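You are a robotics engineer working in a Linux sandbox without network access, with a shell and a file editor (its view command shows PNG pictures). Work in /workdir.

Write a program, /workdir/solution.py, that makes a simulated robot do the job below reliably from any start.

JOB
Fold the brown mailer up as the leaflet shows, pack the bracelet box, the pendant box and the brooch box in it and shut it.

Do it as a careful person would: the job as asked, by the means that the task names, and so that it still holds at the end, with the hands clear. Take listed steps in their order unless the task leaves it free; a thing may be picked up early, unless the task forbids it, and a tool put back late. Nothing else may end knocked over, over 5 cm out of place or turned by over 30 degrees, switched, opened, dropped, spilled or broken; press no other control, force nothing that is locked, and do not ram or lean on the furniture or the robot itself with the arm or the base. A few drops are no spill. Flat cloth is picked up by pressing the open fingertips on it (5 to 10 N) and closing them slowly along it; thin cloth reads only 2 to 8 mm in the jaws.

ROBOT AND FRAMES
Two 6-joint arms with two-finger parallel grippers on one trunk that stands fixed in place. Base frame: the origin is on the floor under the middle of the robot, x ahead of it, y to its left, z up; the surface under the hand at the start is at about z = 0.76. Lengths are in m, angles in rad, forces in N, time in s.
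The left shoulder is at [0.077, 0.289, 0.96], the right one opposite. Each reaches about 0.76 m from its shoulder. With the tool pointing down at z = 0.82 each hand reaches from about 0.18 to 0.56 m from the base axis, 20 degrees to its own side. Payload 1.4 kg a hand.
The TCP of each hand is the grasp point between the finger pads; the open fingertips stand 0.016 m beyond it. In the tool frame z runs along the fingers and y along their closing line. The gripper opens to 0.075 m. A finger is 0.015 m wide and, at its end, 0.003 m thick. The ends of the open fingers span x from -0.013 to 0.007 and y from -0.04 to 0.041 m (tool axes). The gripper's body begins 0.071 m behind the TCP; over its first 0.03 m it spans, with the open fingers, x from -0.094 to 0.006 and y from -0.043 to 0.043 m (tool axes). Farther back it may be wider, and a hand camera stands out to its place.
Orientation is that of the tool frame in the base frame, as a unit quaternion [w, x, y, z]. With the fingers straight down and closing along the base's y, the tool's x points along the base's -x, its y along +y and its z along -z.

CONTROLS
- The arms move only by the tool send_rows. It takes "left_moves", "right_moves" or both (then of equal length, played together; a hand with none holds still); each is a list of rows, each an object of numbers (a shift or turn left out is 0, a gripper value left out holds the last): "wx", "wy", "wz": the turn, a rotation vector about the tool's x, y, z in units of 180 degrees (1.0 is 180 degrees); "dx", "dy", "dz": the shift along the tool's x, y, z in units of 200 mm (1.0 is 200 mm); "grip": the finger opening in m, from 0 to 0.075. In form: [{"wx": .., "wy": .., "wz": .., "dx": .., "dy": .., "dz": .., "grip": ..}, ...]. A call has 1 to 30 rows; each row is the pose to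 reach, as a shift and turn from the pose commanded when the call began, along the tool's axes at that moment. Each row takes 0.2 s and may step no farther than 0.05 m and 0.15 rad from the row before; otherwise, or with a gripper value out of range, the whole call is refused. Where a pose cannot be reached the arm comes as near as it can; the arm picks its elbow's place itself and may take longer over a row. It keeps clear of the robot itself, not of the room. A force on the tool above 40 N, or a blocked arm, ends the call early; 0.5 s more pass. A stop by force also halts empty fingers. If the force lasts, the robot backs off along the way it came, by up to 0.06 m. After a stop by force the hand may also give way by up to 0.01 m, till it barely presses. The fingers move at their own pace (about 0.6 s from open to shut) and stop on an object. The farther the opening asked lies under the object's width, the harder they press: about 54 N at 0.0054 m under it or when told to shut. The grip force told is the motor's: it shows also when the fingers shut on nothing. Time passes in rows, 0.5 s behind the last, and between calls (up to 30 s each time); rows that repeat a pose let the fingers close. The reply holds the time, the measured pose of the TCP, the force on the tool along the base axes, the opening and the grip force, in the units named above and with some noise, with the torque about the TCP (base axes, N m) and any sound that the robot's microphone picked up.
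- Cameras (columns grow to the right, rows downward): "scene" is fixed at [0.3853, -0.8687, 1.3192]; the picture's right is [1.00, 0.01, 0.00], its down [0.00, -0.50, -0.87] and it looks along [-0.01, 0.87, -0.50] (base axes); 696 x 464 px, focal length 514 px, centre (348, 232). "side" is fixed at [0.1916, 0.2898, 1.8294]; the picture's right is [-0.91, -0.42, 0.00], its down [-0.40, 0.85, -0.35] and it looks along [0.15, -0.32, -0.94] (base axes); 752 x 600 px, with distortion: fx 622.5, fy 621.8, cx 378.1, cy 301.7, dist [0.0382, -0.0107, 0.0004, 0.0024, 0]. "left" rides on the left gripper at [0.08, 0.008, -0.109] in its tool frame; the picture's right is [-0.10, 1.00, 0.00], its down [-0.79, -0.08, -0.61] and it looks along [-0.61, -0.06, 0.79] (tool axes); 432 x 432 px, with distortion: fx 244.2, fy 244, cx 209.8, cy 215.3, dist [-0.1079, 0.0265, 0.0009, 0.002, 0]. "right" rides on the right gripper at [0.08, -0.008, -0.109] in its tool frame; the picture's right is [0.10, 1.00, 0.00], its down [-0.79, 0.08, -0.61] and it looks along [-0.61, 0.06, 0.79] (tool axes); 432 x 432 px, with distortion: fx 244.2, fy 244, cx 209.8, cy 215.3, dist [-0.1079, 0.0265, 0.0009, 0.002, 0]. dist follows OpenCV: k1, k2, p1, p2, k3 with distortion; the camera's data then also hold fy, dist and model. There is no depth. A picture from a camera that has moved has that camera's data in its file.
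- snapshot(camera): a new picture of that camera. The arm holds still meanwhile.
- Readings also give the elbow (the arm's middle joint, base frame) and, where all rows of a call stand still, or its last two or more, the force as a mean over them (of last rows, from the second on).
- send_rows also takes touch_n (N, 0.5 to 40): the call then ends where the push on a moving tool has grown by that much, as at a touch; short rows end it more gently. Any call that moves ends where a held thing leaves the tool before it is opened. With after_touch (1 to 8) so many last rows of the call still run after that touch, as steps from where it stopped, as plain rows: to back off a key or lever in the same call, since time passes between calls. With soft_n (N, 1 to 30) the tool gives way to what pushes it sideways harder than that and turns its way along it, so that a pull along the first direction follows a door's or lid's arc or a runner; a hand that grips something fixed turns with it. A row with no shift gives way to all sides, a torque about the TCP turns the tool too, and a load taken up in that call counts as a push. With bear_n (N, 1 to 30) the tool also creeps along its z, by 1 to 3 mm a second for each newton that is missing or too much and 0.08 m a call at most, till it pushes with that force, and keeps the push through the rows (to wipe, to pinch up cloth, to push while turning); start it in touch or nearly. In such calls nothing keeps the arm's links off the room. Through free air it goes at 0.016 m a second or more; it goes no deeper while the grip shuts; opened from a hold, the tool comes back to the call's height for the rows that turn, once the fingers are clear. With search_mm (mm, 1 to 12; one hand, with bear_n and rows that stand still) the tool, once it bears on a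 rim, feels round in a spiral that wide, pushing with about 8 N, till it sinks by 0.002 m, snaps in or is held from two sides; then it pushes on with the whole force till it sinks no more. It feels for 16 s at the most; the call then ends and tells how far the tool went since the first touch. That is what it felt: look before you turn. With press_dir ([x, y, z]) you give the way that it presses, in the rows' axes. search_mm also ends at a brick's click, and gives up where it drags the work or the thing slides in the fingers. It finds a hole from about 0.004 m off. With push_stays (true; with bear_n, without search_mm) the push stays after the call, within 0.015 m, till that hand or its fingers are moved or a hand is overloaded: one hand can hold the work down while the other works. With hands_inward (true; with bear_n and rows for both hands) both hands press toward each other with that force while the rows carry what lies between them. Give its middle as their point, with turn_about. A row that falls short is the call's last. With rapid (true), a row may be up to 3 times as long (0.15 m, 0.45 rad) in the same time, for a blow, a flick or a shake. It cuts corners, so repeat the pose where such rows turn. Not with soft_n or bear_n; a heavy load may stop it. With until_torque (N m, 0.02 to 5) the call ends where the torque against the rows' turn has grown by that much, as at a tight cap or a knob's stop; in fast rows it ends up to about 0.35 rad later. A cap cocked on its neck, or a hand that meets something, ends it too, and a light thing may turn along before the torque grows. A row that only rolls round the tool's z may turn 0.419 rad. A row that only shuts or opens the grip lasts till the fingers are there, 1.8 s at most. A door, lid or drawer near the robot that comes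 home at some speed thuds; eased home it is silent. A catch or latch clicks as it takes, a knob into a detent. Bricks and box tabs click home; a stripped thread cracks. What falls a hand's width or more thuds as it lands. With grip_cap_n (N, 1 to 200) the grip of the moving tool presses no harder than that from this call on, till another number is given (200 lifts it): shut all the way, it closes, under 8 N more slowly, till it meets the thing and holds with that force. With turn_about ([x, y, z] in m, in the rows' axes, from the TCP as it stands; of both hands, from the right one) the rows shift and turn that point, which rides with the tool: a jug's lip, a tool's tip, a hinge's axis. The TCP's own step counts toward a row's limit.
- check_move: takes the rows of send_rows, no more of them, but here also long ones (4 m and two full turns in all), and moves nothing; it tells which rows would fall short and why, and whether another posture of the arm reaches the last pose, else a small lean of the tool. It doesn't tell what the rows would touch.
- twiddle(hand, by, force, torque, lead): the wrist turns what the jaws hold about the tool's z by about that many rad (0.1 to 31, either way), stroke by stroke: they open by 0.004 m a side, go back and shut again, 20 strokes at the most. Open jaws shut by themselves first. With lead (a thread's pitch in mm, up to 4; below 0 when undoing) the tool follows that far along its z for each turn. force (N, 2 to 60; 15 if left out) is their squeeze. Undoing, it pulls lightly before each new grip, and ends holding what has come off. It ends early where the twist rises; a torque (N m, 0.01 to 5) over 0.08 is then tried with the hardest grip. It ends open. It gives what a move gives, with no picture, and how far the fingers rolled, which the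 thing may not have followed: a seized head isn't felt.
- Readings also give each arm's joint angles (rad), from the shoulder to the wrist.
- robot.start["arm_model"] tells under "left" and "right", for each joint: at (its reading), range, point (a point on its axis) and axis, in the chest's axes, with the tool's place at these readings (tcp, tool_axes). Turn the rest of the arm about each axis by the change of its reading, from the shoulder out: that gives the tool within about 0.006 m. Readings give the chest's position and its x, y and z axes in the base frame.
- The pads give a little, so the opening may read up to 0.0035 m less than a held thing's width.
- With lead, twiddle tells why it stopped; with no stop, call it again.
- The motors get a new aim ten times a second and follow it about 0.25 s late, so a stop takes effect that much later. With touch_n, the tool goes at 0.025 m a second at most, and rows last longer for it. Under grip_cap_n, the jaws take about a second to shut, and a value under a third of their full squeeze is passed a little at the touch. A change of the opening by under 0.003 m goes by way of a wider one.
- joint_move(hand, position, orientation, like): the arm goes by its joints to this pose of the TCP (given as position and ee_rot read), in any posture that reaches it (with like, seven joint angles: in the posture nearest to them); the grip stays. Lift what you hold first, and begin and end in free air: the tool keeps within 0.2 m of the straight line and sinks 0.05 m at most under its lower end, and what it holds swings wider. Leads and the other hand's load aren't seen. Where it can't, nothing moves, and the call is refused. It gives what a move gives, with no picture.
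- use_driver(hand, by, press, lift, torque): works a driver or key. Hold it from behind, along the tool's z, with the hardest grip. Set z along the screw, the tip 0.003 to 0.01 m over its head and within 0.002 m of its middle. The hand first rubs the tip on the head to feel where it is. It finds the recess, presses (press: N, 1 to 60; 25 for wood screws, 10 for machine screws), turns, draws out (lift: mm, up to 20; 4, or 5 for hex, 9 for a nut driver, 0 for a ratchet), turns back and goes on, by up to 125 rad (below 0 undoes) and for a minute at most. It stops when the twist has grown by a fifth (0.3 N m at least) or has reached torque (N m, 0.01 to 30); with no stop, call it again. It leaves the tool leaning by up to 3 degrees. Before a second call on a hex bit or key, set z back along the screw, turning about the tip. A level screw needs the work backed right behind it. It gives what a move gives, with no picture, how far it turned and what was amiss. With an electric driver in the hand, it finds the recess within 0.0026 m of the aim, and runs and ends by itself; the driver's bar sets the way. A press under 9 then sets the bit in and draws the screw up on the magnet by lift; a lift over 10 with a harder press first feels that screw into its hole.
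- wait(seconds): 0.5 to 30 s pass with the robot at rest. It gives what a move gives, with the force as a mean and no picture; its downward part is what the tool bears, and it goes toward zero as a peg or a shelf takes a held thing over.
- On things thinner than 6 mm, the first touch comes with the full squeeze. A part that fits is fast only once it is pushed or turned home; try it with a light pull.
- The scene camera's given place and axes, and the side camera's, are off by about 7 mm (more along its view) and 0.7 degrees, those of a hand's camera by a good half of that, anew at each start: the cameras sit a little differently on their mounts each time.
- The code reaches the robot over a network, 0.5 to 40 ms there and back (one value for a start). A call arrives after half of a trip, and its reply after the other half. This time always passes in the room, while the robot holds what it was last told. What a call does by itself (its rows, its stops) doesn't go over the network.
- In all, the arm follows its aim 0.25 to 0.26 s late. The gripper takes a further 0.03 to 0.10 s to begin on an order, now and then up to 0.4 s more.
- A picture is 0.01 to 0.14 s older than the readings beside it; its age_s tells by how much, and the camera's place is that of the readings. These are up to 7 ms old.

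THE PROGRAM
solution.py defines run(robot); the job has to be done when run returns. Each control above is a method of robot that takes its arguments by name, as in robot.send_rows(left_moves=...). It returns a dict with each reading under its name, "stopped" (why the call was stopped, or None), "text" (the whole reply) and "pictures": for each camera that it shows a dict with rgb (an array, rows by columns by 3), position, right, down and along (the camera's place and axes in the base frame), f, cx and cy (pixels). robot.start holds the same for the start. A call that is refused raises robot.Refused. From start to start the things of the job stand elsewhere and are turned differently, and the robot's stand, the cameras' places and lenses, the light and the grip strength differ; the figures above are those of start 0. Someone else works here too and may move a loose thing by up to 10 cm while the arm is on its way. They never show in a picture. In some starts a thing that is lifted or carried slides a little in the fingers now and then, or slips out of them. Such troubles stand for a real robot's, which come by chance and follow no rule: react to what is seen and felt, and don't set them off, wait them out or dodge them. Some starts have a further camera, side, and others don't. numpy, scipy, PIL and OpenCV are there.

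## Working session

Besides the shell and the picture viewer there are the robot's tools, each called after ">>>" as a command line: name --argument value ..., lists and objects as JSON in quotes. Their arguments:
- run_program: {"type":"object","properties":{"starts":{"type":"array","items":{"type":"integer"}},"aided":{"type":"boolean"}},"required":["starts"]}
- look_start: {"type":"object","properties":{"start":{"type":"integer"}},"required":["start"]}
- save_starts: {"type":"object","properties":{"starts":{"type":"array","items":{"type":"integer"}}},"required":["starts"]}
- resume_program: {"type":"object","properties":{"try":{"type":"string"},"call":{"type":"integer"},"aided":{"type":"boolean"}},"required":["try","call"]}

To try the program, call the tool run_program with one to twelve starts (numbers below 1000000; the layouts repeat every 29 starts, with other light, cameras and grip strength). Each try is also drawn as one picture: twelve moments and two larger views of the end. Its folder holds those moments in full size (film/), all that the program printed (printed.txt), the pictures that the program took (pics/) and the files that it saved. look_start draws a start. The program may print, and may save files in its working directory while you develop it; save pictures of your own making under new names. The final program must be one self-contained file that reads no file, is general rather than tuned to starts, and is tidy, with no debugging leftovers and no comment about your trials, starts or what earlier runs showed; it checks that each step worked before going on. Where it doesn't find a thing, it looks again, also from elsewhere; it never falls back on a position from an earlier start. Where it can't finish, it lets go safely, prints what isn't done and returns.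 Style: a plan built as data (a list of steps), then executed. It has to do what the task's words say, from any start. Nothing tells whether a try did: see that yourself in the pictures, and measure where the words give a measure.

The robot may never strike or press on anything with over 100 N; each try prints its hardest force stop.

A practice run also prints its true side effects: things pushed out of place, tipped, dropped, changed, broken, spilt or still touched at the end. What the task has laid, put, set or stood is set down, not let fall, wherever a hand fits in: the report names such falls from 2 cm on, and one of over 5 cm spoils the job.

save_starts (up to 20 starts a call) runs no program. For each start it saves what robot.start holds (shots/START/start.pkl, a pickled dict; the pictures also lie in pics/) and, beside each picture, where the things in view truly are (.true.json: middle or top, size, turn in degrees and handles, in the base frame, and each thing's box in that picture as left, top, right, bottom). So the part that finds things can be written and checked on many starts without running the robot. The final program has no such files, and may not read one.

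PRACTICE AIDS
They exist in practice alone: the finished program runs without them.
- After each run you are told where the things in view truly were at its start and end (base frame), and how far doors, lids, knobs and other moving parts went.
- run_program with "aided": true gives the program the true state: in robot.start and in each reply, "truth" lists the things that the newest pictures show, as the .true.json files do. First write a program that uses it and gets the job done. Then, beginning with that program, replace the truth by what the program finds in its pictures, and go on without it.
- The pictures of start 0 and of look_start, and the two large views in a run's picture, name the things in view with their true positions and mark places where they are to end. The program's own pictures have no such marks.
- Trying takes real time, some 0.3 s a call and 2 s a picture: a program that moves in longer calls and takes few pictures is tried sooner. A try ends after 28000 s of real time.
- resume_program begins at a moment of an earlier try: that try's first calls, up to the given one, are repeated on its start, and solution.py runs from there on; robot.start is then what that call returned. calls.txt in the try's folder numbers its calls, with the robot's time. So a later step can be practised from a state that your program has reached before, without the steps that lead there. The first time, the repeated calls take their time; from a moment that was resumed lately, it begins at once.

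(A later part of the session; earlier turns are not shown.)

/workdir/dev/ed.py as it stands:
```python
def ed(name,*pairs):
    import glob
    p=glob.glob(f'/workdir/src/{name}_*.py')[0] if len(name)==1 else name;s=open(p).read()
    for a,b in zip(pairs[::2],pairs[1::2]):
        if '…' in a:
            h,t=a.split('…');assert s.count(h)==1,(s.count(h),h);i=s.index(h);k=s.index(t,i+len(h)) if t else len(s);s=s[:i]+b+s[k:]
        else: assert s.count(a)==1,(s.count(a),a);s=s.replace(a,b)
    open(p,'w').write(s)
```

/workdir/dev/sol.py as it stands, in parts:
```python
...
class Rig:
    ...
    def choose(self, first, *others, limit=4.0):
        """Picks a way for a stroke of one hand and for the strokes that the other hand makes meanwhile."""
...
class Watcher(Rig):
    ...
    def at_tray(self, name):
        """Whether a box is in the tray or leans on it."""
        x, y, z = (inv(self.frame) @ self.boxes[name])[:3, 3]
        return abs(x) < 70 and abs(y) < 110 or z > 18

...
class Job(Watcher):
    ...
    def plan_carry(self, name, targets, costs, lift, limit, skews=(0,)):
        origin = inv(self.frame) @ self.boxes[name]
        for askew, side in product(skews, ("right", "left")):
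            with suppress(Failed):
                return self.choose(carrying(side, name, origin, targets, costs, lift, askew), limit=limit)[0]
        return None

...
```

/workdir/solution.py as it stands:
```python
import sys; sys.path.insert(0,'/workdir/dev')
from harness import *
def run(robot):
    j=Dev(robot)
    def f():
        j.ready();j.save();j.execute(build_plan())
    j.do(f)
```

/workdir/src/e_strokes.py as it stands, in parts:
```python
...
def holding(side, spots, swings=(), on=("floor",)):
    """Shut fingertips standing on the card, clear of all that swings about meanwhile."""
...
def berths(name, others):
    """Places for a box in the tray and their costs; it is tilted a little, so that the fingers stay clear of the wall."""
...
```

View /workdir/tmp/a.png

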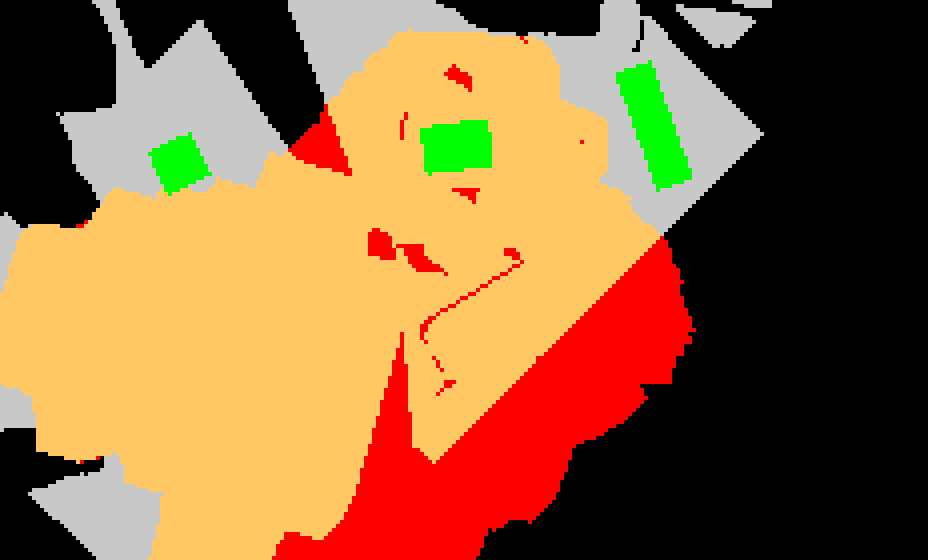

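```bash
cd /workdir/dev; cat final.py; python3 final.py; awk 'length>130{print FILENAME": "FNR": "$0}' ../src/*; cat dryall.sh
```

```text
import glob,re,ast
parts=[open(p).read().strip('\n') for p in sorted(glob.glob('/workdir/src/[a-z]_*.py'))]
s='\n\n\n'.join(parts)+'\n'
s=s.replace('    def note(self, *a): pass\n\n','')
s=''.join(l for l in s.splitlines(True) if not re.search(r'self\.note\(|self\.cramp =|self\.fit = ',l))
t=ast.parse(s);open('/workdir/solution.py','w').write(s)
names=[n.name for n in ast.walk(t) if isinstance(n,(ast.FunctionDef,ast.ClassDef))]+[x.id for n in t.body if isinstance(n,ast.Assign) for g in n.targets for x in ast.walk(g) if isinstance(x,ast.Name)]+[a.asname or a.name for n in t.body if isinstance(n,(ast.Import,ast.ImportFrom)) for a in n.names]
print('unused:',[n for n in names if len(re.findall(r'\b'+n+r'\b',s))<2 and not n.startswith('__')],'lines',s.count('\n'),'long',[i+1 for i,l in enumerate(s.split('\n')) if len(l)>130])
unused: ['run'] lines 2226 long [1264, 1290, 1775, 2054]
../src/d_motion.py: 304:         if attempt > 8: self.note(f"TRAVEL {side} att {attempt} worst {worst[best].max():.2f} len {gone[best, -1]:.0f} n {len(share)}")
../src/e_strokes.py: 116:     return prying(side, f"{side} inner wall", -6, side_swings(side, outer, over, np.maximum(over / 2, over - 8)), np.interp(outer + over, (38, 72, 104), (67.5, 52, 26)),
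../src/e_strokes.py: 142:                   -np.outer(down, EZ) - np.outer(hooked * np.r_[0, 0, 1, 2, [3.5] * 5, 2, 0, 0, 0], s * EY), swings, (*swings, f"{side} front ear", f"{side} back ear"))
../src/g_job.py: 159:         hold, *sweeps = self.choose(holding(OTHER[side], [(x, -145 * s) for x in (0, -20)], on=(f"{OTHER[side]} outer wall",)), *sweeps)
../src/g_job.py: 460:         stroke = self.plan_carry(name, *berths(name, self.packed), 105, 6 if self.at_tray(name) or name in self.set_aside else 3.6)
cd /workdir; echo ${1:-$(seq 0 28)} | tr ' ' '\n' | xargs -P2 -I{} sh -c 'python3 dev/try.py {} > /tmp/dry{}.txt 2>&1'
for n in ${1:-$(seq 0 28)}; do echo "$n: clear$(grep -c '## move' /tmp/dry$n.txt) pack$(grep -c '## pack' /tmp/dry$n.txt) max$(grep plan /tmp/dry$n.txt | awk '{print $2}' | sort -n | tail -1) $(grep -E 'Trouble|FAILED|Error' /tmp/dry$n.txt | sed 's/Trouble while trying to//' | uniq -c | cut -c5-110 | tr '\n' ';') $(tail -1 /tmp/dry$n.txt)"; done
```

```bash
cd /workdir/dev; cat > e_tmp.py <<'E'
from ed import ed
ed('e','''np.maximum(over / 2, over - 8)), np.interp(outer + over''','''np.maximum(over / 2, over - 8)),
                  np.interp(outer + over''',
'''s * EY), swings, (*swings, f"{side} front ear"''','''s * EY),
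                  swings, (*swings, f"{side} front ear"''')
ed('g','''        hold, *sweeps = self.choose(holding(OTHER[side], [(x, -145 * s) for x in (0, -20)], on=(f"{OTHER[side]} outer wall",)), *sweeps)
''','''        hold = holding(OTHER[side], [(x, -145 * s) for x in (0, -20)], on=(f"{OTHER[side]} outer wall",))
        hold, *sweeps = self.choose(hold, *sweeps)
''','''        stroke = self.plan_carry(name, *berths(name, self.packed), 105, 6 if self.at_tray(name) or name in self.set_aside else 3.6)
''','''        limit = 6 if self.at_tray(name) or name in self.set_aside else 3.6
        stroke = self.plan_carry(name, *berths(name, self.packed), 105, limit)
''')
E
python3 e_tmp.py; python3 final.py; sed -n 110,120p ../src/e_strokes.py; cp -r ../src ../keep/src_091; cp ../solution.py ../keep/sol_091.py
```

```text
unused: ['run'] lines 2230 long []


def side_raising(side):
    """Pries a side flap up, stands its outer wall against the ears and bends the inner wall over them."""
    outer, over = np.array([(2, 4), (4, 7), (7, 11), (12, 18), (20, 22), (35, 22), (55, 20), (72, 17), (88, 16),
                            (88, 45), (88, 75), (88, 102)], float).T
    return prying(side, f"{side} inner wall", -6, side_swings(side, outer, over, np.maximum(over / 2, over - 8)),
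                  np.interp(outer + over, (38, 72, 104), (67.5, 52, 26)),
                  np.interp(outer + over, (11, 45, 110, 180), (6, 2.5, 1.5, 0)))
```

>>> run_program --starts '[580,587,589,592,596,598,600,604,606,601,603,590]'

```text
start 580: the program ran to its end; ended at 1112 s after 577 calls; force stops 0; side effects: none; picture: runs/091_start580/film.png
truly, at the start (base frame, m): brown mailer middle [0.397, 0.096, 0.761], turned -93.0 degrees; bracelet box middle [0.285, -0.262, 0.769], turned -148.0 degrees; brown mailer inside top [0.401, 0.095, 0.763], turned -93.0 degrees; pendant box middle [0.448, -0.231, 0.769], turned 4.0 degrees; brooch box middle [0.523, -0.143, 0.769], turned -72.0 degrees; brown mailer front wall middle [0.295, 0.1, 0.761], turned to 0.0 degrees (shut 90.0, open 0.0); brown mailer right front ear middle [0.29, -0.034, 0.761], turned to -0.0 degrees (shut 90.0, open 0.0); glue gun trigger middle [0.451, -0.494, 0.813], turned to -0.0 degrees (shut 0.0, open 20.0); brown mailer left front ear middle [0.303, 0.235, 0.761], turned to -0.0 degrees (shut 90.0, open 0.0); glue gun power key middle [0.462, -0.522, 0.826], slid to -0.0 (shut 0.0, open 0.002); brown mailer right outer wall middle [0.39, -0.048, 0.761], turned to 0.0 degrees (shut 90.0, open 0.0); glue gun middle [0.433, -0.475, 0.816], turned 98.0 degrees; earbud case lid middle [0.335, -0.679, 0.788], turned to -0.0 degrees (shut 0.0, open 105.0); phone middle [0.318, -0.673, 0.765], turned -144.0 degrees; brown mailer right wall top middle [0.388, -0.087, 0.761], turned to 0.0 degrees (shut 90.0, open 0.0); earbud case middle [0.335, -0.68, 0.776], turned -105.0 degrees
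truly, at the end (base frame, m): brown mailer middle [0.43, 0.13, 0.761], turned -88.0 degrees; bracelet box middle [0.473, 0.129, 0.772], turned -87.0 degrees; brown mailer inside top [0.434, 0.13, 0.763], turned -88.0 degrees; pendant box middle [0.406, 0.159, 0.772], turned 92.0 degrees; brooch box middle [0.411, 0.083, 0.772], turned 93.0 degrees; brown mailer left wall top middle [0.426, 0.235, 0.833], turned to 87.1 degrees (shut 90.0, open 0.0); brown mailer right wall top middle [0.434, 0.025, 0.832], turned to 92.2 degrees (shut 90.0, open 0.0); brown mailer left front ear middle [0.387, 0.234, 0.797], turned to 89.6 degrees (shut 90.0, open 0.0); brown mailer left lid wing middle [0.427, 0.224, 0.804], turned to 96.5 degrees (shut 90.0, open 0.0); brown mailer left outer wall middle [0.426, 0.239, 0.797], turned to 89.6 degrees (shut 90.0, open 0.0); brown mailer left inner wall middle [0.426, 0.232, 0.798], turned to 92.3 degrees (shut 90.0, open 0.0); brown mailer right front ear middle [0.396, 0.024, 0.797], turned to 89.6 degrees (shut 90.0, open 0.0); brown mailer right lid wing middle [0.434, 0.036, 0.804], turned to 96.1 degrees (shut 90.0, open 0.0); brown mailer right outer wall middle [0.434, 0.022, 0.797], turned to 89.6 degrees (shut 90.0, open 0.0); brown mailer right inner wall middle [0.434, 0.029, 0.797], turned to 87.2 degrees (shut 90.0, open 0.0); brown mailer left back ear middle [0.461, 0.237, 0.795], turned to 89.6 degrees (shut 90.0, open 0.0)
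truly, parts that move: brown mailer front wall turns from 90 (shut) to 0 (open) degrees: 0 at the start, 0 to 157.2 on the way, 86.9 at the end; brown mailer right front ear turns from 90 (shut) to 0 (open) degrees: -0 at the start, -65.2 to 156.2 on the way, 89.6 at the end; glue gun trigger turns from 0 (shut) to 20 (open) degrees: -0 at the start, -0 to -0 on the way, -0 at the end; brown mailer left front ear turns from 90 (shut) to 0 (open) degrees: -0 at the start, -59.4 to 154.5 on the way, 89.6 at the end; glue gun power key slides from 0 (shut) to 2 (open) mm: -0 at the start, -0 to -0 on the way, -0 at the end; brown mailer right outer wall turns from 90 (shut) to 0 (open) degrees: 0 at the start, -0.1 to 90.3 on the way, 89.6 at the end; earbud case lid turns from 0 (shut) to 105 (open) degrees: -0 at the start, -0 to -0 on the way, -0 at the end; brown mailer right wall top turns from 90 (shut) to 0 (open) degrees: 0 at the start, 0 to 99.7 on the way, 92.2 at the end
The mailer is folded, packed and shut.

start 587: the program ran to its end; ended at 1467 s after 790 calls; force stops 4, the hardest at 51 N; side effects: none; picture: runs/091_start587/film.png
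truly, at the start (base frame, m): brown mailer middle [0.423, 0.034, 0.761], turned -109.0 degrees; bracelet box middle [0.39, -0.381, 0.769], turned -99.0 degrees; brown mailer inside top [0.427, 0.033, 0.763], turned -109.0 degrees; pendant box middle [0.591, -0.266, 0.769], turned 63.0 degrees; brooch box middle [0.476, -0.246, 0.769], turned 68.0 degrees; brown mailer front wall middle [0.327, 0.067, 0.761], turned to 0.0 degrees (shut 90.0, open 0.0); brown mailer right inner wall middle [0.353, -0.175, 0.761], turned to 0.0 degrees (shut 90.0, open 0.0); brown mailer right front ear middle [0.285, -0.062, 0.761], turned to -0.0 degrees (shut 90.0, open 0.0); brown mailer right wall top middle [0.365, -0.139, 0.761], turned to 0.0 degrees (shut 90.0, open 0.0); brown mailer right outer wall middle [0.378, -0.102, 0.761], turned to 0.0 degrees (shut 90.0, open 0.0); brown mailer left front ear middle [0.371, 0.194, 0.761], turned to -0.0 degrees (shut 90.0, open 0.0); brown mailer right back ear middle [0.476, -0.126, 0.761], turned to 0.0 degrees (shut 90.0, open 0.0); brown mailer left outer wall middle [0.469, 0.171, 0.761], turned to 0.0 degrees (shut 90.0, open 0.0); brown mailer back wall middle [0.52, 0.002, 0.761], turned to -0.0 degrees (shut 90.0, open 0.0); brown mailer left wall top middle [0.481, 0.208, 0.761], turned to 0.0 degrees (shut 90.0, open 0.0); brown mailer right lid wing middle [0.577, -0.148, 0.761], turned to 0.0 degrees (shut 90.0, open 0.0)
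truly, at the end (base frame, m): brown mailer middle [0.411, 0.138, 0.761], turned -86.0 degrees; bracelet box middle [0.454, 0.136, 0.772], turned 94.0 degrees; brown mailer inside top [0.415, 0.138, 0.763], turned -86.0 degrees; pendant box middle [0.385, 0.167, 0.772], turned 94.0 degrees; brooch box middle [0.395, 0.091, 0.772], turned 95.0 degrees; brown mailer left wall top middle [0.403, 0.243, 0.833], turned to 83.6 degrees (shut 90.0, open 0.0); brown mailer right wall top middle [0.418, 0.033, 0.833], turned to 87.9 degrees (shut 90.0, open 0.0); brown mailer left front ear middle [0.364, 0.24, 0.798], turned to 89.6 degrees (shut 90.0, open 0.0); brown mailer left lid wing middle [0.404, 0.232, 0.804], turned to 95.9 degrees (shut 90.0, open 0.0); brown mailer left outer wall middle [0.403, 0.246, 0.797], turned to 89.6 degrees (shut 90.0, open 0.0); brown mailer left inner wall middle [0.404, 0.239, 0.798], turned to 95.8 degrees (shut 90.0, open 0.0); brown mailer right front ear middle [0.378, 0.03, 0.798], turned to 89.6 degrees (shut 90.0, open 0.0); brown mailer right lid wing middle [0.417, 0.044, 0.803], turned to 95.7 degrees (shut 90.0, open 0.0); brown mailer right outer wall middle [0.418, 0.03, 0.797], turned to 89.6 degrees (shut 90.0, open 0.0); brown mailer right inner wall middle [0.418, 0.037, 0.798], turned to 91.5 degrees (shut 90.0, open 0.0); brown mailer left back ear middle [0.439, 0.245, 0.795], turned to 89.6 degrees (shut 90.0, open 0.0)
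truly, parts that move: brown mailer front wall turns from 90 (shut) to 0 (open) degrees: 0 at the start, 0 to 157.5 on the way, 85 at the end; brown mailer right inner wall turns from 90 (shut) to 0 (open) degrees: 0 at the start, -0.2 to 110 on the way, 91.5 at the end; brown mailer right front ear turns from 90 (shut) to 0 (open) degrees: -0 at the start, -66.1 to 157 on the way, 89.6 at the end; brown mailer right wall top turns from 90 (shut) to 0 (open) degrees: 0 at the start, -0.4 to 94.6 on the way, 87.9 at the end; brown mailer right outer wall turns from 90 (shut) to 0 (open) degrees: 0 at the start, -0.2 to 90.4 on the way, 89.6 at the end; brown mailer left front ear turns from 90 (shut) to 0 (open) degrees: -0 at the start, -66.1 to 154.6 on the way, 89.6 at the end; brown mailer right back ear turns from 90 (shut) to 0 (open) degrees: 0 at the start, -78.9 to 153.3 on the way, 89.6 at the end; brown mailer left outer wall turns from 90 (shut) to 0 (open) degrees: 0 at the start, -0.1 to 91.3 on the way, 89.6 at the end
Trouble while trying to lift a lid wing: an arm was stopped: stopped in row 6 (left hand): the force on the tool passed its limit at 40 N (the readings are from after the stop); the commanded pose is now the measured one.
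Trouble while trying to raise the back wall: an arm was stopped: stopped in row 6 (left hand): the force on the tool passed its limit at 51 N (the readings are from after the stop); the commanded pose is now the measured one.
Trouble while trying to raise the back wall: an arm was stopped: out of reach.
Trouble while trying to raise the front wall: an arm was stopped: stopped in row 4 (right hand): the force on the tool passed its limit at 43 N (the readings are from after the stop); the commanded pose is now the measured one.
Trouble while trying to fold the right ears in: an arm was stopped: stopped in row 21 (right hand): the force on the tool passed its limit at 40 N (the readings are from after the stop); the commanded pose is now the measured one.
The mailer is folded, packed and shut.

start 589: the program ran to its end; ended at 1223 s after 653 calls; force stops 0; side effects: none; picture: runs/091_start589/film.png
truly, at the start (base frame, m): brown mailer middle [0.294, 0.19, 0.761], turned -86.0 degrees; bracelet box middle [0.321, -0.153, 0.769], turned -149.0 degrees; brown mailer inside top [0.298, 0.19, 0.763], turned -86.0 degrees; pendant box middle [0.542, -0.093, 0.769], turned 111.0 degrees; brooch box middle [0.537, 0.009, 0.769], turned -27.0 degrees; brown mailer right inner wall middle [0.31, -0.031, 0.761], turned to 0.0 degrees (shut 90.0, open 0.0); brown mailer right wall top middle [0.308, 0.007, 0.761], turned to 0.0 degrees (shut 90.0, open 0.0); brown mailer right outer wall middle [0.305, 0.046, 0.761], turned to 0.0 degrees (shut 90.0, open 0.0); brown mailer right front ear middle [0.204, 0.048, 0.761], turned to -0.0 degrees (shut 90.0, open 0.0); brown mailer back wall middle [0.396, 0.197, 0.761], turned to -0.0 degrees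 (shut 90.0, open 0.0); brown mailer front wall middle [0.193, 0.182, 0.761], turned to 0.0 degrees (shut 90.0, open 0.0); brown mailer right back ear middle [0.405, 0.062, 0.761], turned to 0.0 degrees (shut 90.0, open 0.0); brown mailer left outer wall middle [0.284, 0.333, 0.761], turned to 0.0 degrees (shut 90.0, open 0.0); brown mailer left back ear middle [0.385, 0.332, 0.761], turned to 0.0 degrees (shut 90.0, open 0.0); brown mailer left front ear middle [0.184, 0.317, 0.761], turned to -0.0 degrees (shut 90.0, open 0.0); brown mailer lid middle [0.496, 0.204, 0.761], turned to -0.0 degrees (shut 90.0, open 0.0)
truly, at the end (base frame, m): brown mailer middle [0.414, 0.112, 0.761], turned -89.0 degrees; bracelet box middle [0.453, 0.108, 0.772], turned -86.0 degrees; pendant box middle [0.389, 0.14, 0.772], turned 93.0 degrees; brooch box middle [0.383, 0.064, 0.772], turned 1.0 degrees; brown mailer left wall top middle [0.412, 0.217, 0.833], turned to 82.0 degrees (shut 90.0, open 0.0); brown mailer right wall top middle [0.415, 0.006, 0.833], turned to 86.7 degrees (shut 90.0, open 0.0); brown mailer right front ear middle [0.376, 0.006, 0.798], turned to 89.6 degrees (shut 90.0, open 0.0); brown mailer left front ear middle [0.373, 0.216, 0.798], turned to 89.6 degrees (shut 90.0, open 0.0); brown mailer left lid wing middle [0.413, 0.206, 0.803], turned to 95.2 degrees (shut 90.0, open 0.0); brown mailer left outer wall middle [0.412, 0.22, 0.797], turned to 89.7 degrees (shut 90.0, open 0.0); brown mailer right lid wing middle [0.415, 0.017, 0.803], turned to 94.9 degrees (shut 90.0, open 0.0); brown mailer left inner wall middle [0.412, 0.213, 0.798], turned to 97.3 degrees (shut 90.0, open 0.0); brown mailer right outer wall middle [0.415, 0.003, 0.797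], turned to 89.6 degrees (shut 90.0, open 0.0); brown mailer right inner wall middle [0.415, 0.01, 0.798], turned to 92.7 degrees (shut 90.0, open 0.0); brown mailer left back ear middle [0.448, 0.217, 0.795], turned to 89.6 degrees (shut 90.0, open 0.0); brown mailer lid middle [0.414, 0.112, 0.83], turned to 91.0 degrees (shut 90.0, open 0.0)
truly, parts that move: brown mailer right inner wall turns from 90 (shut) to 0 (open) degrees: 0 at the start, -1.4 to 109.2 on the way, 92.7 at the end; brown mailer right wall top turns from 90 (shut) to 0 (open) degrees: 0 at the start, 0 to 98 on the way, 86.7 at the end; brown mailer right outer wall turns from 90 (shut) to 0 (open) degrees: 0 at the start, -0.1 to 90.3 on the way, 89.6 at the end; brown mailer right front ear turns from 90 (shut) to 0 (open) degrees: -0 at the start, -64 to 153.8 on the way, 89.6 at the end; brown mailer back wall turns from 90 (shut) to 0 (open) degrees: -0 at the start, -0 to 161.1 on the way, 91.1 at the end; brown mailer front wall turns from 90 (shut) to 0 (open) degrees: 0 at the start, 0 to 156.8 on the way, 85.8 at the end; brown mailer right back ear turns from 90 (shut) to 0 (open) degrees: 0 at the start, -77.4 to 156.1 on the way, 89.6 at the end; brown mailer left outer wall turns from 90 (shut) to 0 (open) degrees: 0 at the start, -0.1 to 90.3 on the way, 89.7 at the end
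Trouble while trying to pack the pendant box: an arm was stopped: stopped in row 5 (right hand): the force on the tool changed by as much as was asked; the commanded pose now lies on the row's line, as far along as the tool got.
Trouble while trying to pack the pendant box: an arm was stopped: stopped in row 4 (right hand): the force on the tool changed by as much as was asked; the commanded pose now lies on the row's line, as far along as the tool got.
Trouble while trying to pack the pendant box: an arm was stopped: stopped in row 4 (right hand): the force on the tool changed by as much as was asked; the commanded pose now lies on the row's line, as far along as the tool got.
Trouble while trying to pack the pendant box: an arm was stopped: stopped in row 4 (right hand): the force on the tool changed by as much as was asked; the commanded pose now lies on the row's line, as far along as the tool got.
Trouble while trying to pack the pendant box: an arm was stopped: stopped in row 4 (right hand): the force on the tool changed by as much as was asked; the commanded pose now lies on the row's line, as far along as the tool got.
Trouble while trying to pack the pendant box: an arm was stopped: stopped in row 4 (right hand): the force on the tool changed by as much as was asked; the commanded pose now lies on the row's line, as far along as the tool got.
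Trouble while trying to pack the pendant box: an arm was stopped: stopped in row 4 (right hand): the force on the tool changed by as much as was asked; the commanded pose now lies on the row's line, as far along as the tool got.
Trouble while trying to fold the tuck flap: an arm was stopped: out of reach.
The mailer is folded, packed and shut.

start 592: the program ran to its end; ended at 1064 s after 562 calls; force stops 0; side effects: none; picture: runs/091_start592/film.png
truly, at the start (base frame, m): brown mailer middle [0.434, 0.144, 0.761], turned -91.0 degrees; bracelet box middle [0.386, -0.273, 0.769], turned -25.0 degrees; brown mailer inside top [0.438, 0.144, 0.763], turned -91.0 degrees; pendant box middle [0.545, -0.133, 0.769], turned -148.0 degrees; brooch box middle [0.679, -0.099, 0.769], turned 42.0 degrees; brown mailer front wall middle [0.332, 0.145, 0.761], turned to 0.0 degrees (shut 90.0, open 0.0); brown mailer right front ear middle [0.331, 0.01, 0.761], turned to -0.0 degrees (shut 90.0, open 0.0); brown mailer right inner wall middle [0.431, -0.078, 0.761], turned to 0.0 degrees (shut 90.0, open 0.0); brown mailer left front ear middle [0.335, 0.28, 0.761], turned to -0.0 degrees (shut 90.0, open 0.0); brown mailer right wall top middle [0.432, -0.039, 0.761], turned to 0.0 degrees (shut 90.0, open 0.0); brown mailer right outer wall middle [0.432, 0.0, 0.761], turned to 0.0 degrees (shut 90.0, open 0.0); brown mailer left outer wall middle [0.435, 0.288, 0.761], turned to 0.0 degrees (shut 90.0, open 0.0); brown mailer back wall middle [0.536, 0.142, 0.761], turned to -0.0 degrees (shut 90.0, open 0.0); brown mailer left wall top middle [0.436, 0.326, 0.761], turned to 0.0 degrees (shut 90.0, open 0.0); brown mailer right back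 ear middle [0.533, 0.007, 0.761], turned to 0.0 degrees (shut 90.0, open 0.0); brown mailer left inner wall middle [0.436, 0.365, 0.761], turned to 0.0 degrees (shut 90.0, open 0.0)
truly, at the end (base frame, m): brown mailer middle [0.416, 0.131, 0.761], turned -89.0 degrees; bracelet box middle [0.46, 0.128, 0.772], turned 91.0 degrees; pendant box middle [0.397, 0.16, 0.772], turned -87.0 degrees; brooch box middle [0.393, 0.086, 0.772], turned 180.0 degrees; brown mailer left wall top middle [0.414, 0.236, 0.833], turned to 89.5 degrees (shut 90.0, open 0.0); brown mailer right wall top middle [0.418, 0.026, 0.832], turned to 90.4 degrees (shut 90.0, open 0.0); brown mailer left front ear middle [0.375, 0.235, 0.798], turned to 89.6 degrees (shut 90.0, open 0.0); brown mailer left lid wing middle [0.414, 0.225, 0.804], turned to 96.2 degrees (shut 90.0, open 0.0); brown mailer right front ear middle [0.379, 0.025, 0.798], turned to 89.6 degrees (shut 90.0, open 0.0); brown mailer left outer wall middle [0.414, 0.239, 0.797], turned to 89.6 degrees (shut 90.0, open 0.0); brown mailer left inner wall middle [0.414, 0.232, 0.798], turned to 89.9 degrees (shut 90.0, open 0.0); brown mailer right lid wing middle [0.418, 0.036, 0.803], turned to 94.7 degrees (shut 90.0, open 0.0); brown mailer right outer wall middle [0.418, 0.022, 0.797], turned to 89.6 degrees (shut 90.0, open 0.0); brown mailer right inner wall middle [0.418, 0.029, 0.797], turned to 89.0 degrees (shut 90.0, open 0.0); brown mailer left back ear middle [0.45, 0.237, 0.795], turned to 89.6 degrees (shut 90.0, open 0.0); brown mailer lid middle [0.416, 0.131, 0.83], turned to 91.0 degrees (shut 90.0, open 0.0)
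truly, parts that move: brown mailer front wall turns from 90 (shut) to 0 (open) degrees: 0 at the start, 0 to 156.6 on the way, 86 at the end; brown mailer right front ear turns from 90 (shut) to 0 (open) degrees: -0 at the start, -63.2 to 157 on the way, 89.6 at the end; brown mailer right inner wall turns from 90 (shut) to 0 (open) degrees: 0 at the start, -1.5 to 105 on the way, 89 at the end; brown mailer left front ear turns from 90 (shut) to 0 (open) degrees: -0 at the start, -58 to 156.8 on the way, 89.6 at the end; brown mailer right wall top turns from 90 (shut) to 0 (open) degrees: 0 at the start, -0.2 to 100.1 on the way, 90.4 at the end; brown mailer right outer wall turns from 90 (shut) to 0 (open) degrees: 0 at the start, -0.1 to 90.3 on the way, 89.6 at the end; brown mailer left outer wall turns from 90 (shut) to 0 (open) degrees: 0 at the start, -0.1 to 90.3 on the way, 89.6 at the end; brown mailer back wall turns from 90 (shut) to 0 (open) degrees: -0 at the start, -0.1 to 160.6 on the way, 91.1 at the end
The mailer is folded, packed and shut.

start 596: the program ran to its end; ended at 1192 s after 634 calls; force stops 0; side effects: none; picture: runs/091_start596/film.png
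truly, at the start (base frame, m): brown mailer middle [0.403, 0.167, 0.761], turned -87.0 degrees; bracelet box middle [0.458, -0.196, 0.769], turned 158.0 degrees; brown mailer inside top [0.407, 0.167, 0.763], turned -87.0 degrees; pendant box middle [0.615, -0.215, 0.769], turned 154.0 degrees; brooch box middle [0.654, -0.071, 0.769], turned -132.0 degrees; brown mailer front wall middle [0.301, 0.161, 0.761], turned to 0.0 degrees (shut 90.0, open 0.0); brown mailer right front ear middle [0.31, 0.027, 0.761], turned to -0.0 degrees (shut 90.0, open 0.0); brown mailer right outer wall middle [0.411, 0.023, 0.761], turned to 0.0 degrees (shut 90.0, open 0.0); brown mailer left front ear middle [0.295, 0.296, 0.761], turned to -0.0 degrees (shut 90.0, open 0.0); brown mailer right wall top middle [0.413, -0.016, 0.761], turned to 0.0 degrees (shut 90.0, open 0.0); brown mailer back wall middle [0.505, 0.173, 0.761], turned to -0.0 degrees (shut 90.0, open 0.0); brown mailer left outer wall middle [0.395, 0.311, 0.761], turned to 0.0 degrees (shut 90.0, open 0.0); brown mailer right inner wall middle [0.415, -0.054, 0.761], turned to 0.0 degrees (shut 90.0, open 0.0); brown mailer right back ear middle [0.511, 0.038, 0.761], turned to 0.0 degrees (shut 90.0, open 0.0); earbud case lid middle [0.485, -0.579, 0.788], turned to -0.0 degrees (shut 0.0, open 105.0); phone middle [0.468, -0.573, 0.765], turned -144.0 degrees
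truly, at the end (base frame, m): brown mailer middle [0.421, 0.129, 0.761], turned -88.0 degrees; bracelet box middle [0.463, 0.126, 0.772], turned -87.0 degrees; brown mailer inside top [0.425, 0.129, 0.763], turned -88.0 degrees; pendant box middle [0.394, 0.163, 0.772], turned -87.0 degrees; brooch box middle [0.402, 0.08, 0.772], turned 2.0 degrees; brown mailer left wall top middle [0.417, 0.234, 0.833], turned to 84.8 degrees (shut 90.0, open 0.0); brown mailer right wall top middle [0.425, 0.024, 0.833], turned to 85.2 degrees (shut 90.0, open 0.0); brown mailer left front ear middle [0.378, 0.232, 0.798], turned to 89.6 degrees (shut 90.0, open 0.0); brown mailer left lid wing middle [0.418, 0.223, 0.804], turned to 96.2 degrees (shut 90.0, open 0.0); brown mailer left outer wall middle [0.417, 0.237, 0.797], turned to 89.6 degrees (shut 90.0, open 0.0); brown mailer left inner wall middle [0.417, 0.23, 0.798], turned to 94.6 degrees (shut 90.0, open 0.0); brown mailer right front ear middle [0.386, 0.022, 0.798], turned to 89.6 degrees (shut 90.0, open 0.0); brown mailer right lid wing middle [0.425, 0.034, 0.803], turned to 94.5 degrees (shut 90.0, open 0.0); brown mailer right outer wall middle [0.425, 0.02, 0.797], turned to 89.6 degrees (shut 90.0, open 0.0); brown mailer right inner wall middle [0.425, 0.028, 0.798], turned to 94.2 degrees (shut 90.0, open 0.0); brown mailer left back ear middle [0.453, 0.235, 0.795], turned to 89.6 degrees (shut 90.0, open 0.0)
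truly, parts that move: brown mailer front wall turns from 90 (shut) to 0 (open) degrees: 0 at the start, 0 to 159.9 on the way, 85.7 at the end; brown mailer right front ear turns from 90 (shut) to 0 (open) degrees: -0 at the start, -73.8 to 156.2 on the way, 89.6 at the end; brown mailer right outer wall turns from 90 (shut) to 0 (open) degrees: 0 at the start, -0.1 to 90.3 on the way, 89.6 at the end; brown mailer left front ear turns from 90 (shut) to 0 (open) degrees: -0 at the start, -73.8 to 170.6 on the way, 89.6 at the end; brown mailer right wall top turns from 90 (shut) to 0 (open) degrees: 0 at the start, 0 to 97.9 on the way, 85.2 at the end; brown mailer back wall turns from 90 (shut) to 0 (open) degrees: -0 at the start, -0 to 161.4 on the way, 91.1 at the end; brown mailer left outer wall turns from 90 (shut) to 0 (open) degrees: 0 at the start, -0.1 to 90.5 on the way, 89.6 at the end; brown mailer right inner wall turns from 90 (shut) to 0 (open) degrees: 0 at the start, -1.1 to 110.5 on the way, 94.2 at the end
The mailer is folded, packed and shut.

start 598: the program ran to its end; ended at 1118 s after 582 calls; force stops 0; side effects: none; picture: runs/091_start598/film.png
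truly, at the start (base frame, m): brown mailer middle [0.397, 0.134, 0.761], turned -109.0 degrees; bracelet box middle [0.361, -0.212, 0.769], turned 162.0 degrees; brown mailer inside top [0.401, 0.133, 0.763], turned -109.0 degrees; pendant box middle [0.542, -0.242, 0.769], turned -51.0 degrees; brooch box middle [0.648, -0.141, 0.769], turned -9.0 degrees; brown mailer right front ear middle [0.258, 0.039, 0.761], turned to -0.0 degrees (shut 90.0, open 0.0); brown mailer front wall middle [0.301, 0.167, 0.761], turned to 0.0 degrees (shut 90.0, open 0.0); brown mailer right outer wall middle [0.35, -0.002, 0.761], turned to 0.0 degrees (shut 90.0, open 0.0); brown mailer right wall top middle [0.338, -0.039, 0.761], turned to 0.0 degrees (shut 90.0, open 0.0); brown mailer right inner wall middle [0.326, -0.075, 0.761], turned to 0.0 degrees (shut 90.0, open 0.0); brown mailer right back ear middle [0.449, -0.026, 0.761], turned to 0.0 degrees (shut 90.0, open 0.0); brown mailer back wall middle [0.494, 0.101, 0.761], turned to -0.0 degrees (shut 90.0, open 0.0); brown mailer left front ear middle [0.345, 0.295, 0.761], turned to -0.0 degrees (shut 90.0, open 0.0); brown mailer left outer wall middle [0.444, 0.271, 0.761], turned to 0.0 degrees (shut 90.0, open 0.0); brown mailer right lid wing middle [0.549, -0.048, 0.761], turned to 0.0 degrees (shut 90.0, open 0.0); brown mailer left wall top middle [0.456, 0.308, 0.761], turned to 0.0 degrees (shut 90.0, open 0.0)
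truly, at the end (base frame, m): brown mailer middle [0.414, 0.127, 0.761], turned -89.0 degrees; bracelet box middle [0.457, 0.122, 0.772], turned -88.0 degrees; brown mailer inside top [0.418, 0.127, 0.763], turned -89.0 degrees; pendant box middle [0.39, 0.155, 0.772], turned 90.0 degrees; brooch box middle [0.388, 0.082, 0.772], turned 91.0 degrees; brown mailer left wall top middle [0.411, 0.232, 0.833], turned to 86.5 degrees (shut 90.0, open 0.0); brown mailer right wall top middle [0.416, 0.022, 0.833], turned to 86.1 degrees (shut 90.0, open 0.0); brown mailer left front ear middle [0.373, 0.231, 0.798], turned to 89.6 degrees (shut 90.0, open 0.0); brown mailer left lid wing middle [0.412, 0.221, 0.804], turned to 95.5 degrees (shut 90.0, open 0.0); brown mailer left outer wall middle [0.411, 0.235, 0.797], turned to 89.6 degrees (shut 90.0, open 0.0); brown mailer left inner wall middle [0.412, 0.228, 0.798], turned to 92.9 degrees (shut 90.0, open 0.0); brown mailer right front ear middle [0.378, 0.021, 0.798], turned to 89.6 degrees (shut 90.0, open 0.0); brown mailer right lid wing middle [0.417, 0.032, 0.803], turned to 94.8 degrees (shut 90.0, open 0.0); brown mailer left back ear middle [0.447, 0.233, 0.795], turned to 89.6 degrees (shut 90.0, open 0.0); brown mailer right outer wall middle [0.417, 0.018, 0.797], turned to 89.6 degrees (shut 90.0, open 0.0); brown mailer right inner wall middle [0.416, 0.026, 0.798], turned to 93.3 degrees (shut 90.0, open 0.0)
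truly, parts that move: brown mailer right front ear turns from 90 (shut) to 0 (open) degrees: -0 at the start, -63.9 to 155.5 on the way, 89.6 at the end; brown mailer front wall turns from 90 (shut) to 0 (open) degrees: 0 at the start, 0 to 156.8 on the way, 86.4 at the end; brown mailer right outer wall turns from 90 (shut) to 0 (open) degrees: 0 at the start, -0.1 to 90.3 on the way, 89.6 at the end; brown mailer right wall top turns from 90 (shut) to 0 (open) degrees: 0 at the start, 0 to 97.7 on the way, 86.1 at the end; brown mailer right inner wall turns from 90 (shut) to 0 (open) degrees: 0 at the start, -1.5 to 110.2 on the way, 93.3 at the end; brown mailer right back ear turns from 90 (shut) to 0 (open) degrees: 0 at the start, -77.4 to 150.4 on the way, 89.6 at the end; brown mailer back wall turns from 90 (shut) to 0 (open) degrees: -0 at the start, -0.1 to 161.1 on the way, 91.1 at the end; brown mailer left front ear turns from 90 (shut) to 0 (open) degrees: -0 at the start, -58.5 to 154.5 on the way, 89.6 at the end
Trouble while trying to pack the bracelet box: an arm was stopped: stopped in row 11 (right hand): the held thing left the tool; the commanded pose is now the measured one.
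The mailer is folded, packed and shut.

start 600: the program ran to its end; ended at 1069 s after 551 calls; force stops 0; side effects: none; picture: runs/091_start600/film.png
truly, at the start (base frame, m): brown mailer middle [0.343, 0.186, 0.761], turned -111.0 degrees; bracelet box middle [0.432, -0.206, 0.769], turned 3.0 degrees; brown mailer inside top [0.346, 0.185, 0.763], turned -111.0 degrees; pendant box middle [0.389, -0.08, 0.769], turned -91.0 degrees; brooch box middle [0.292, -0.125, 0.769], turned -120.0 degrees; brown mailer right inner wall middle [0.264, -0.02, 0.761], turned to 0.0 degrees (shut 90.0, open 0.0); brown mailer front wall middle [0.248, 0.223, 0.761], turned to 0.0 degrees (shut 90.0, open 0.0); brown mailer back wall middle [0.438, 0.15, 0.761], turned to -0.0 degrees (shut 90.0, open 0.0); brown mailer right wall top middle [0.277, 0.015, 0.761], turned to 0.0 degrees (shut 90.0, open 0.0); brown mailer right back ear middle [0.389, 0.024, 0.761], turned to 0.0 degrees (shut 90.0, open 0.0); brown mailer left outer wall middle [0.394, 0.321, 0.761], turned to 0.0 degrees (shut 90.0, open 0.0); brown mailer right outer wall middle [0.291, 0.052, 0.761], turned to 0.0 degrees (shut 90.0, open 0.0); brown mailer left front ear middle [0.297, 0.348, 0.761], turned to -0.0 degrees (shut 90.0, open 0.0); brown mailer left back ear middle [0.485, 0.276, 0.761], turned to 0.0 degrees (shut 90.0, open 0.0); brown mailer right front ear middle [0.2, 0.096, 0.761], turned to -0.0 degrees (shut 90.0, open 0.0); brown mailer left wall top middle [0.408, 0.357, 0.761], turned to 0.0 degrees (shut 90.0, open 0.0)
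truly, at the end (base frame, m): brown mailer middle [0.415, 0.137, 0.761], turned -88.0 degrees; bracelet box middle [0.455, 0.139, 0.772], turned 92.0 degrees; pendant box middle [0.393, 0.165, 0.772], turned -90.0 degrees; brooch box middle [0.394, 0.091, 0.772], turned -86.0 degrees; brown mailer left wall top middle [0.411, 0.243, 0.833], turned to 88.3 degrees (shut 90.0, open 0.0); brown mailer right wall top middle [0.418, 0.032, 0.833], turned to 89.3 degrees (shut 90.0, open 0.0); brown mailer left front ear middle [0.374, 0.241, 0.797], turned to 89.6 degrees (shut 90.0, open 0.0); brown mailer left lid wing middle [0.412, 0.231, 0.804], turned to 96.7 degrees (shut 90.0, open 0.0); brown mailer left outer wall middle [0.411, 0.246, 0.797], turned to 89.6 degrees (shut 90.0, open 0.0); brown mailer left inner wall middle [0.411, 0.239, 0.798], turned to 91.1 degrees (shut 90.0, open 0.0); brown mailer right front ear middle [0.381, 0.031, 0.797], turned to 89.6 degrees (shut 90.0, open 0.0); brown mailer right lid wing middle [0.418, 0.044, 0.804], turned to 96.8 degrees (shut 90.0, open 0.0); brown mailer right outer wall middle [0.418, 0.029, 0.797], turned to 89.6 degrees (shut 90.0, open 0.0); brown mailer right inner wall middle [0.418, 0.036, 0.798], turned to 90.1 degrees (shut 90.0, open 0.0); brown mailer left back ear middle [0.447, 0.244, 0.795], turned to 89.6 degrees (shut 90.0, open 0.0); brown mailer right back ear middle [0.454, 0.033, 0.795], turned to 89.6 degrees (shut 90.0, open 0.0)
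truly, parts that move: brown mailer right inner wall turns from 90 (shut) to 0 (open) degrees: 0 at the start, -1.5 to 110.1 on the way, 90.1 at the end; brown mailer front wall turns from 90 (shut) to 0 (open) degrees: 0 at the start, 0 to 157.3 on the way, 88.2 at the end; brown mailer back wall turns from 90 (shut) to 0 (open) degrees: -0 at the start, -0.1 to 161.1 on the way, 91 at the end; brown mailer right wall top turns from 90 (shut) to 0 (open) degrees: 0 at the start, 0 to 99.9 on the way, 89.3 at the end; brown mailer right back ear turns from 90 (shut) to 0 (open) degrees: 0 at the start, -77.5 to 156 on the way, 89.6 at the end; brown mailer left outer wall turns from 90 (shut) to 0 (open) degrees: 0 at the start, -0.1 to 90.4 on the way, 89.6 at the end; brown mailer right outer wall turns from 90 (shut) to 0 (open) degrees: 0 at the start, -0.1 to 90.3 on the way, 89.6 at the end; brown mailer left front ear turns from 90 (shut) to 0 (open) degrees: -0 at the start, -60 to 154.4 on the way, 89.6 at the end
The mailer is folded, packed and shut.

start 604: the program ran to its end; ended at 973 s after 498 calls; force stops 0; side effects: none; picture: runs/091_start604/film.png
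truly, at the start (base frame, m): brown mailer middle [0.396, 0.149, 0.761], turned -69.0 degrees; bracelet box middle [0.24, -0.19, 0.769], turned 79.0 degrees; brown mailer inside top [0.399, 0.151, 0.763], turned -69.0 degrees; pendant box middle [0.34, -0.249, 0.769], turned 52.0 degrees; brooch box middle [0.554, -0.144, 0.769], turned -35.0 degrees; brown mailer front wall middle [0.3, 0.114, 0.761], turned to 0.0 degrees (shut 90.0, open 0.0); brown mailer left front ear middle [0.254, 0.241, 0.761], turned to -0.0 degrees (shut 90.0, open 0.0); brown mailer right front ear middle [0.349, -0.012, 0.761], turned to -0.0 degrees (shut 90.0, open 0.0); brown mailer left outer wall middle [0.345, 0.284, 0.761], turned to 0.0 degrees (shut 90.0, open 0.0); brown mailer right outer wall middle [0.446, 0.015, 0.761], turned to 0.0 degrees (shut 90.0, open 0.0); brown mailer left wall top middle [0.331, 0.321, 0.761], turned to 0.0 degrees (shut 90.0, open 0.0); brown mailer right inner wall middle [0.473, -0.058, 0.761], turned to 0.0 degrees (shut 90.0, open 0.0); brown mailer back wall middle [0.491, 0.185, 0.761], turned to -0.0 degrees (shut 90.0, open 0.0); brown mailer right wall top middle [0.46, -0.022, 0.761], turned to 0.0 degrees (shut 90.0, open 0.0); brown mailer left inner wall middle [0.318, 0.357, 0.761], turned to 0.0 degrees (shut 90.0, open 0.0); brown mailer left back ear middle [0.443, 0.311, 0.761], turned to 0.0 degrees (shut 90.0, open 0.0)
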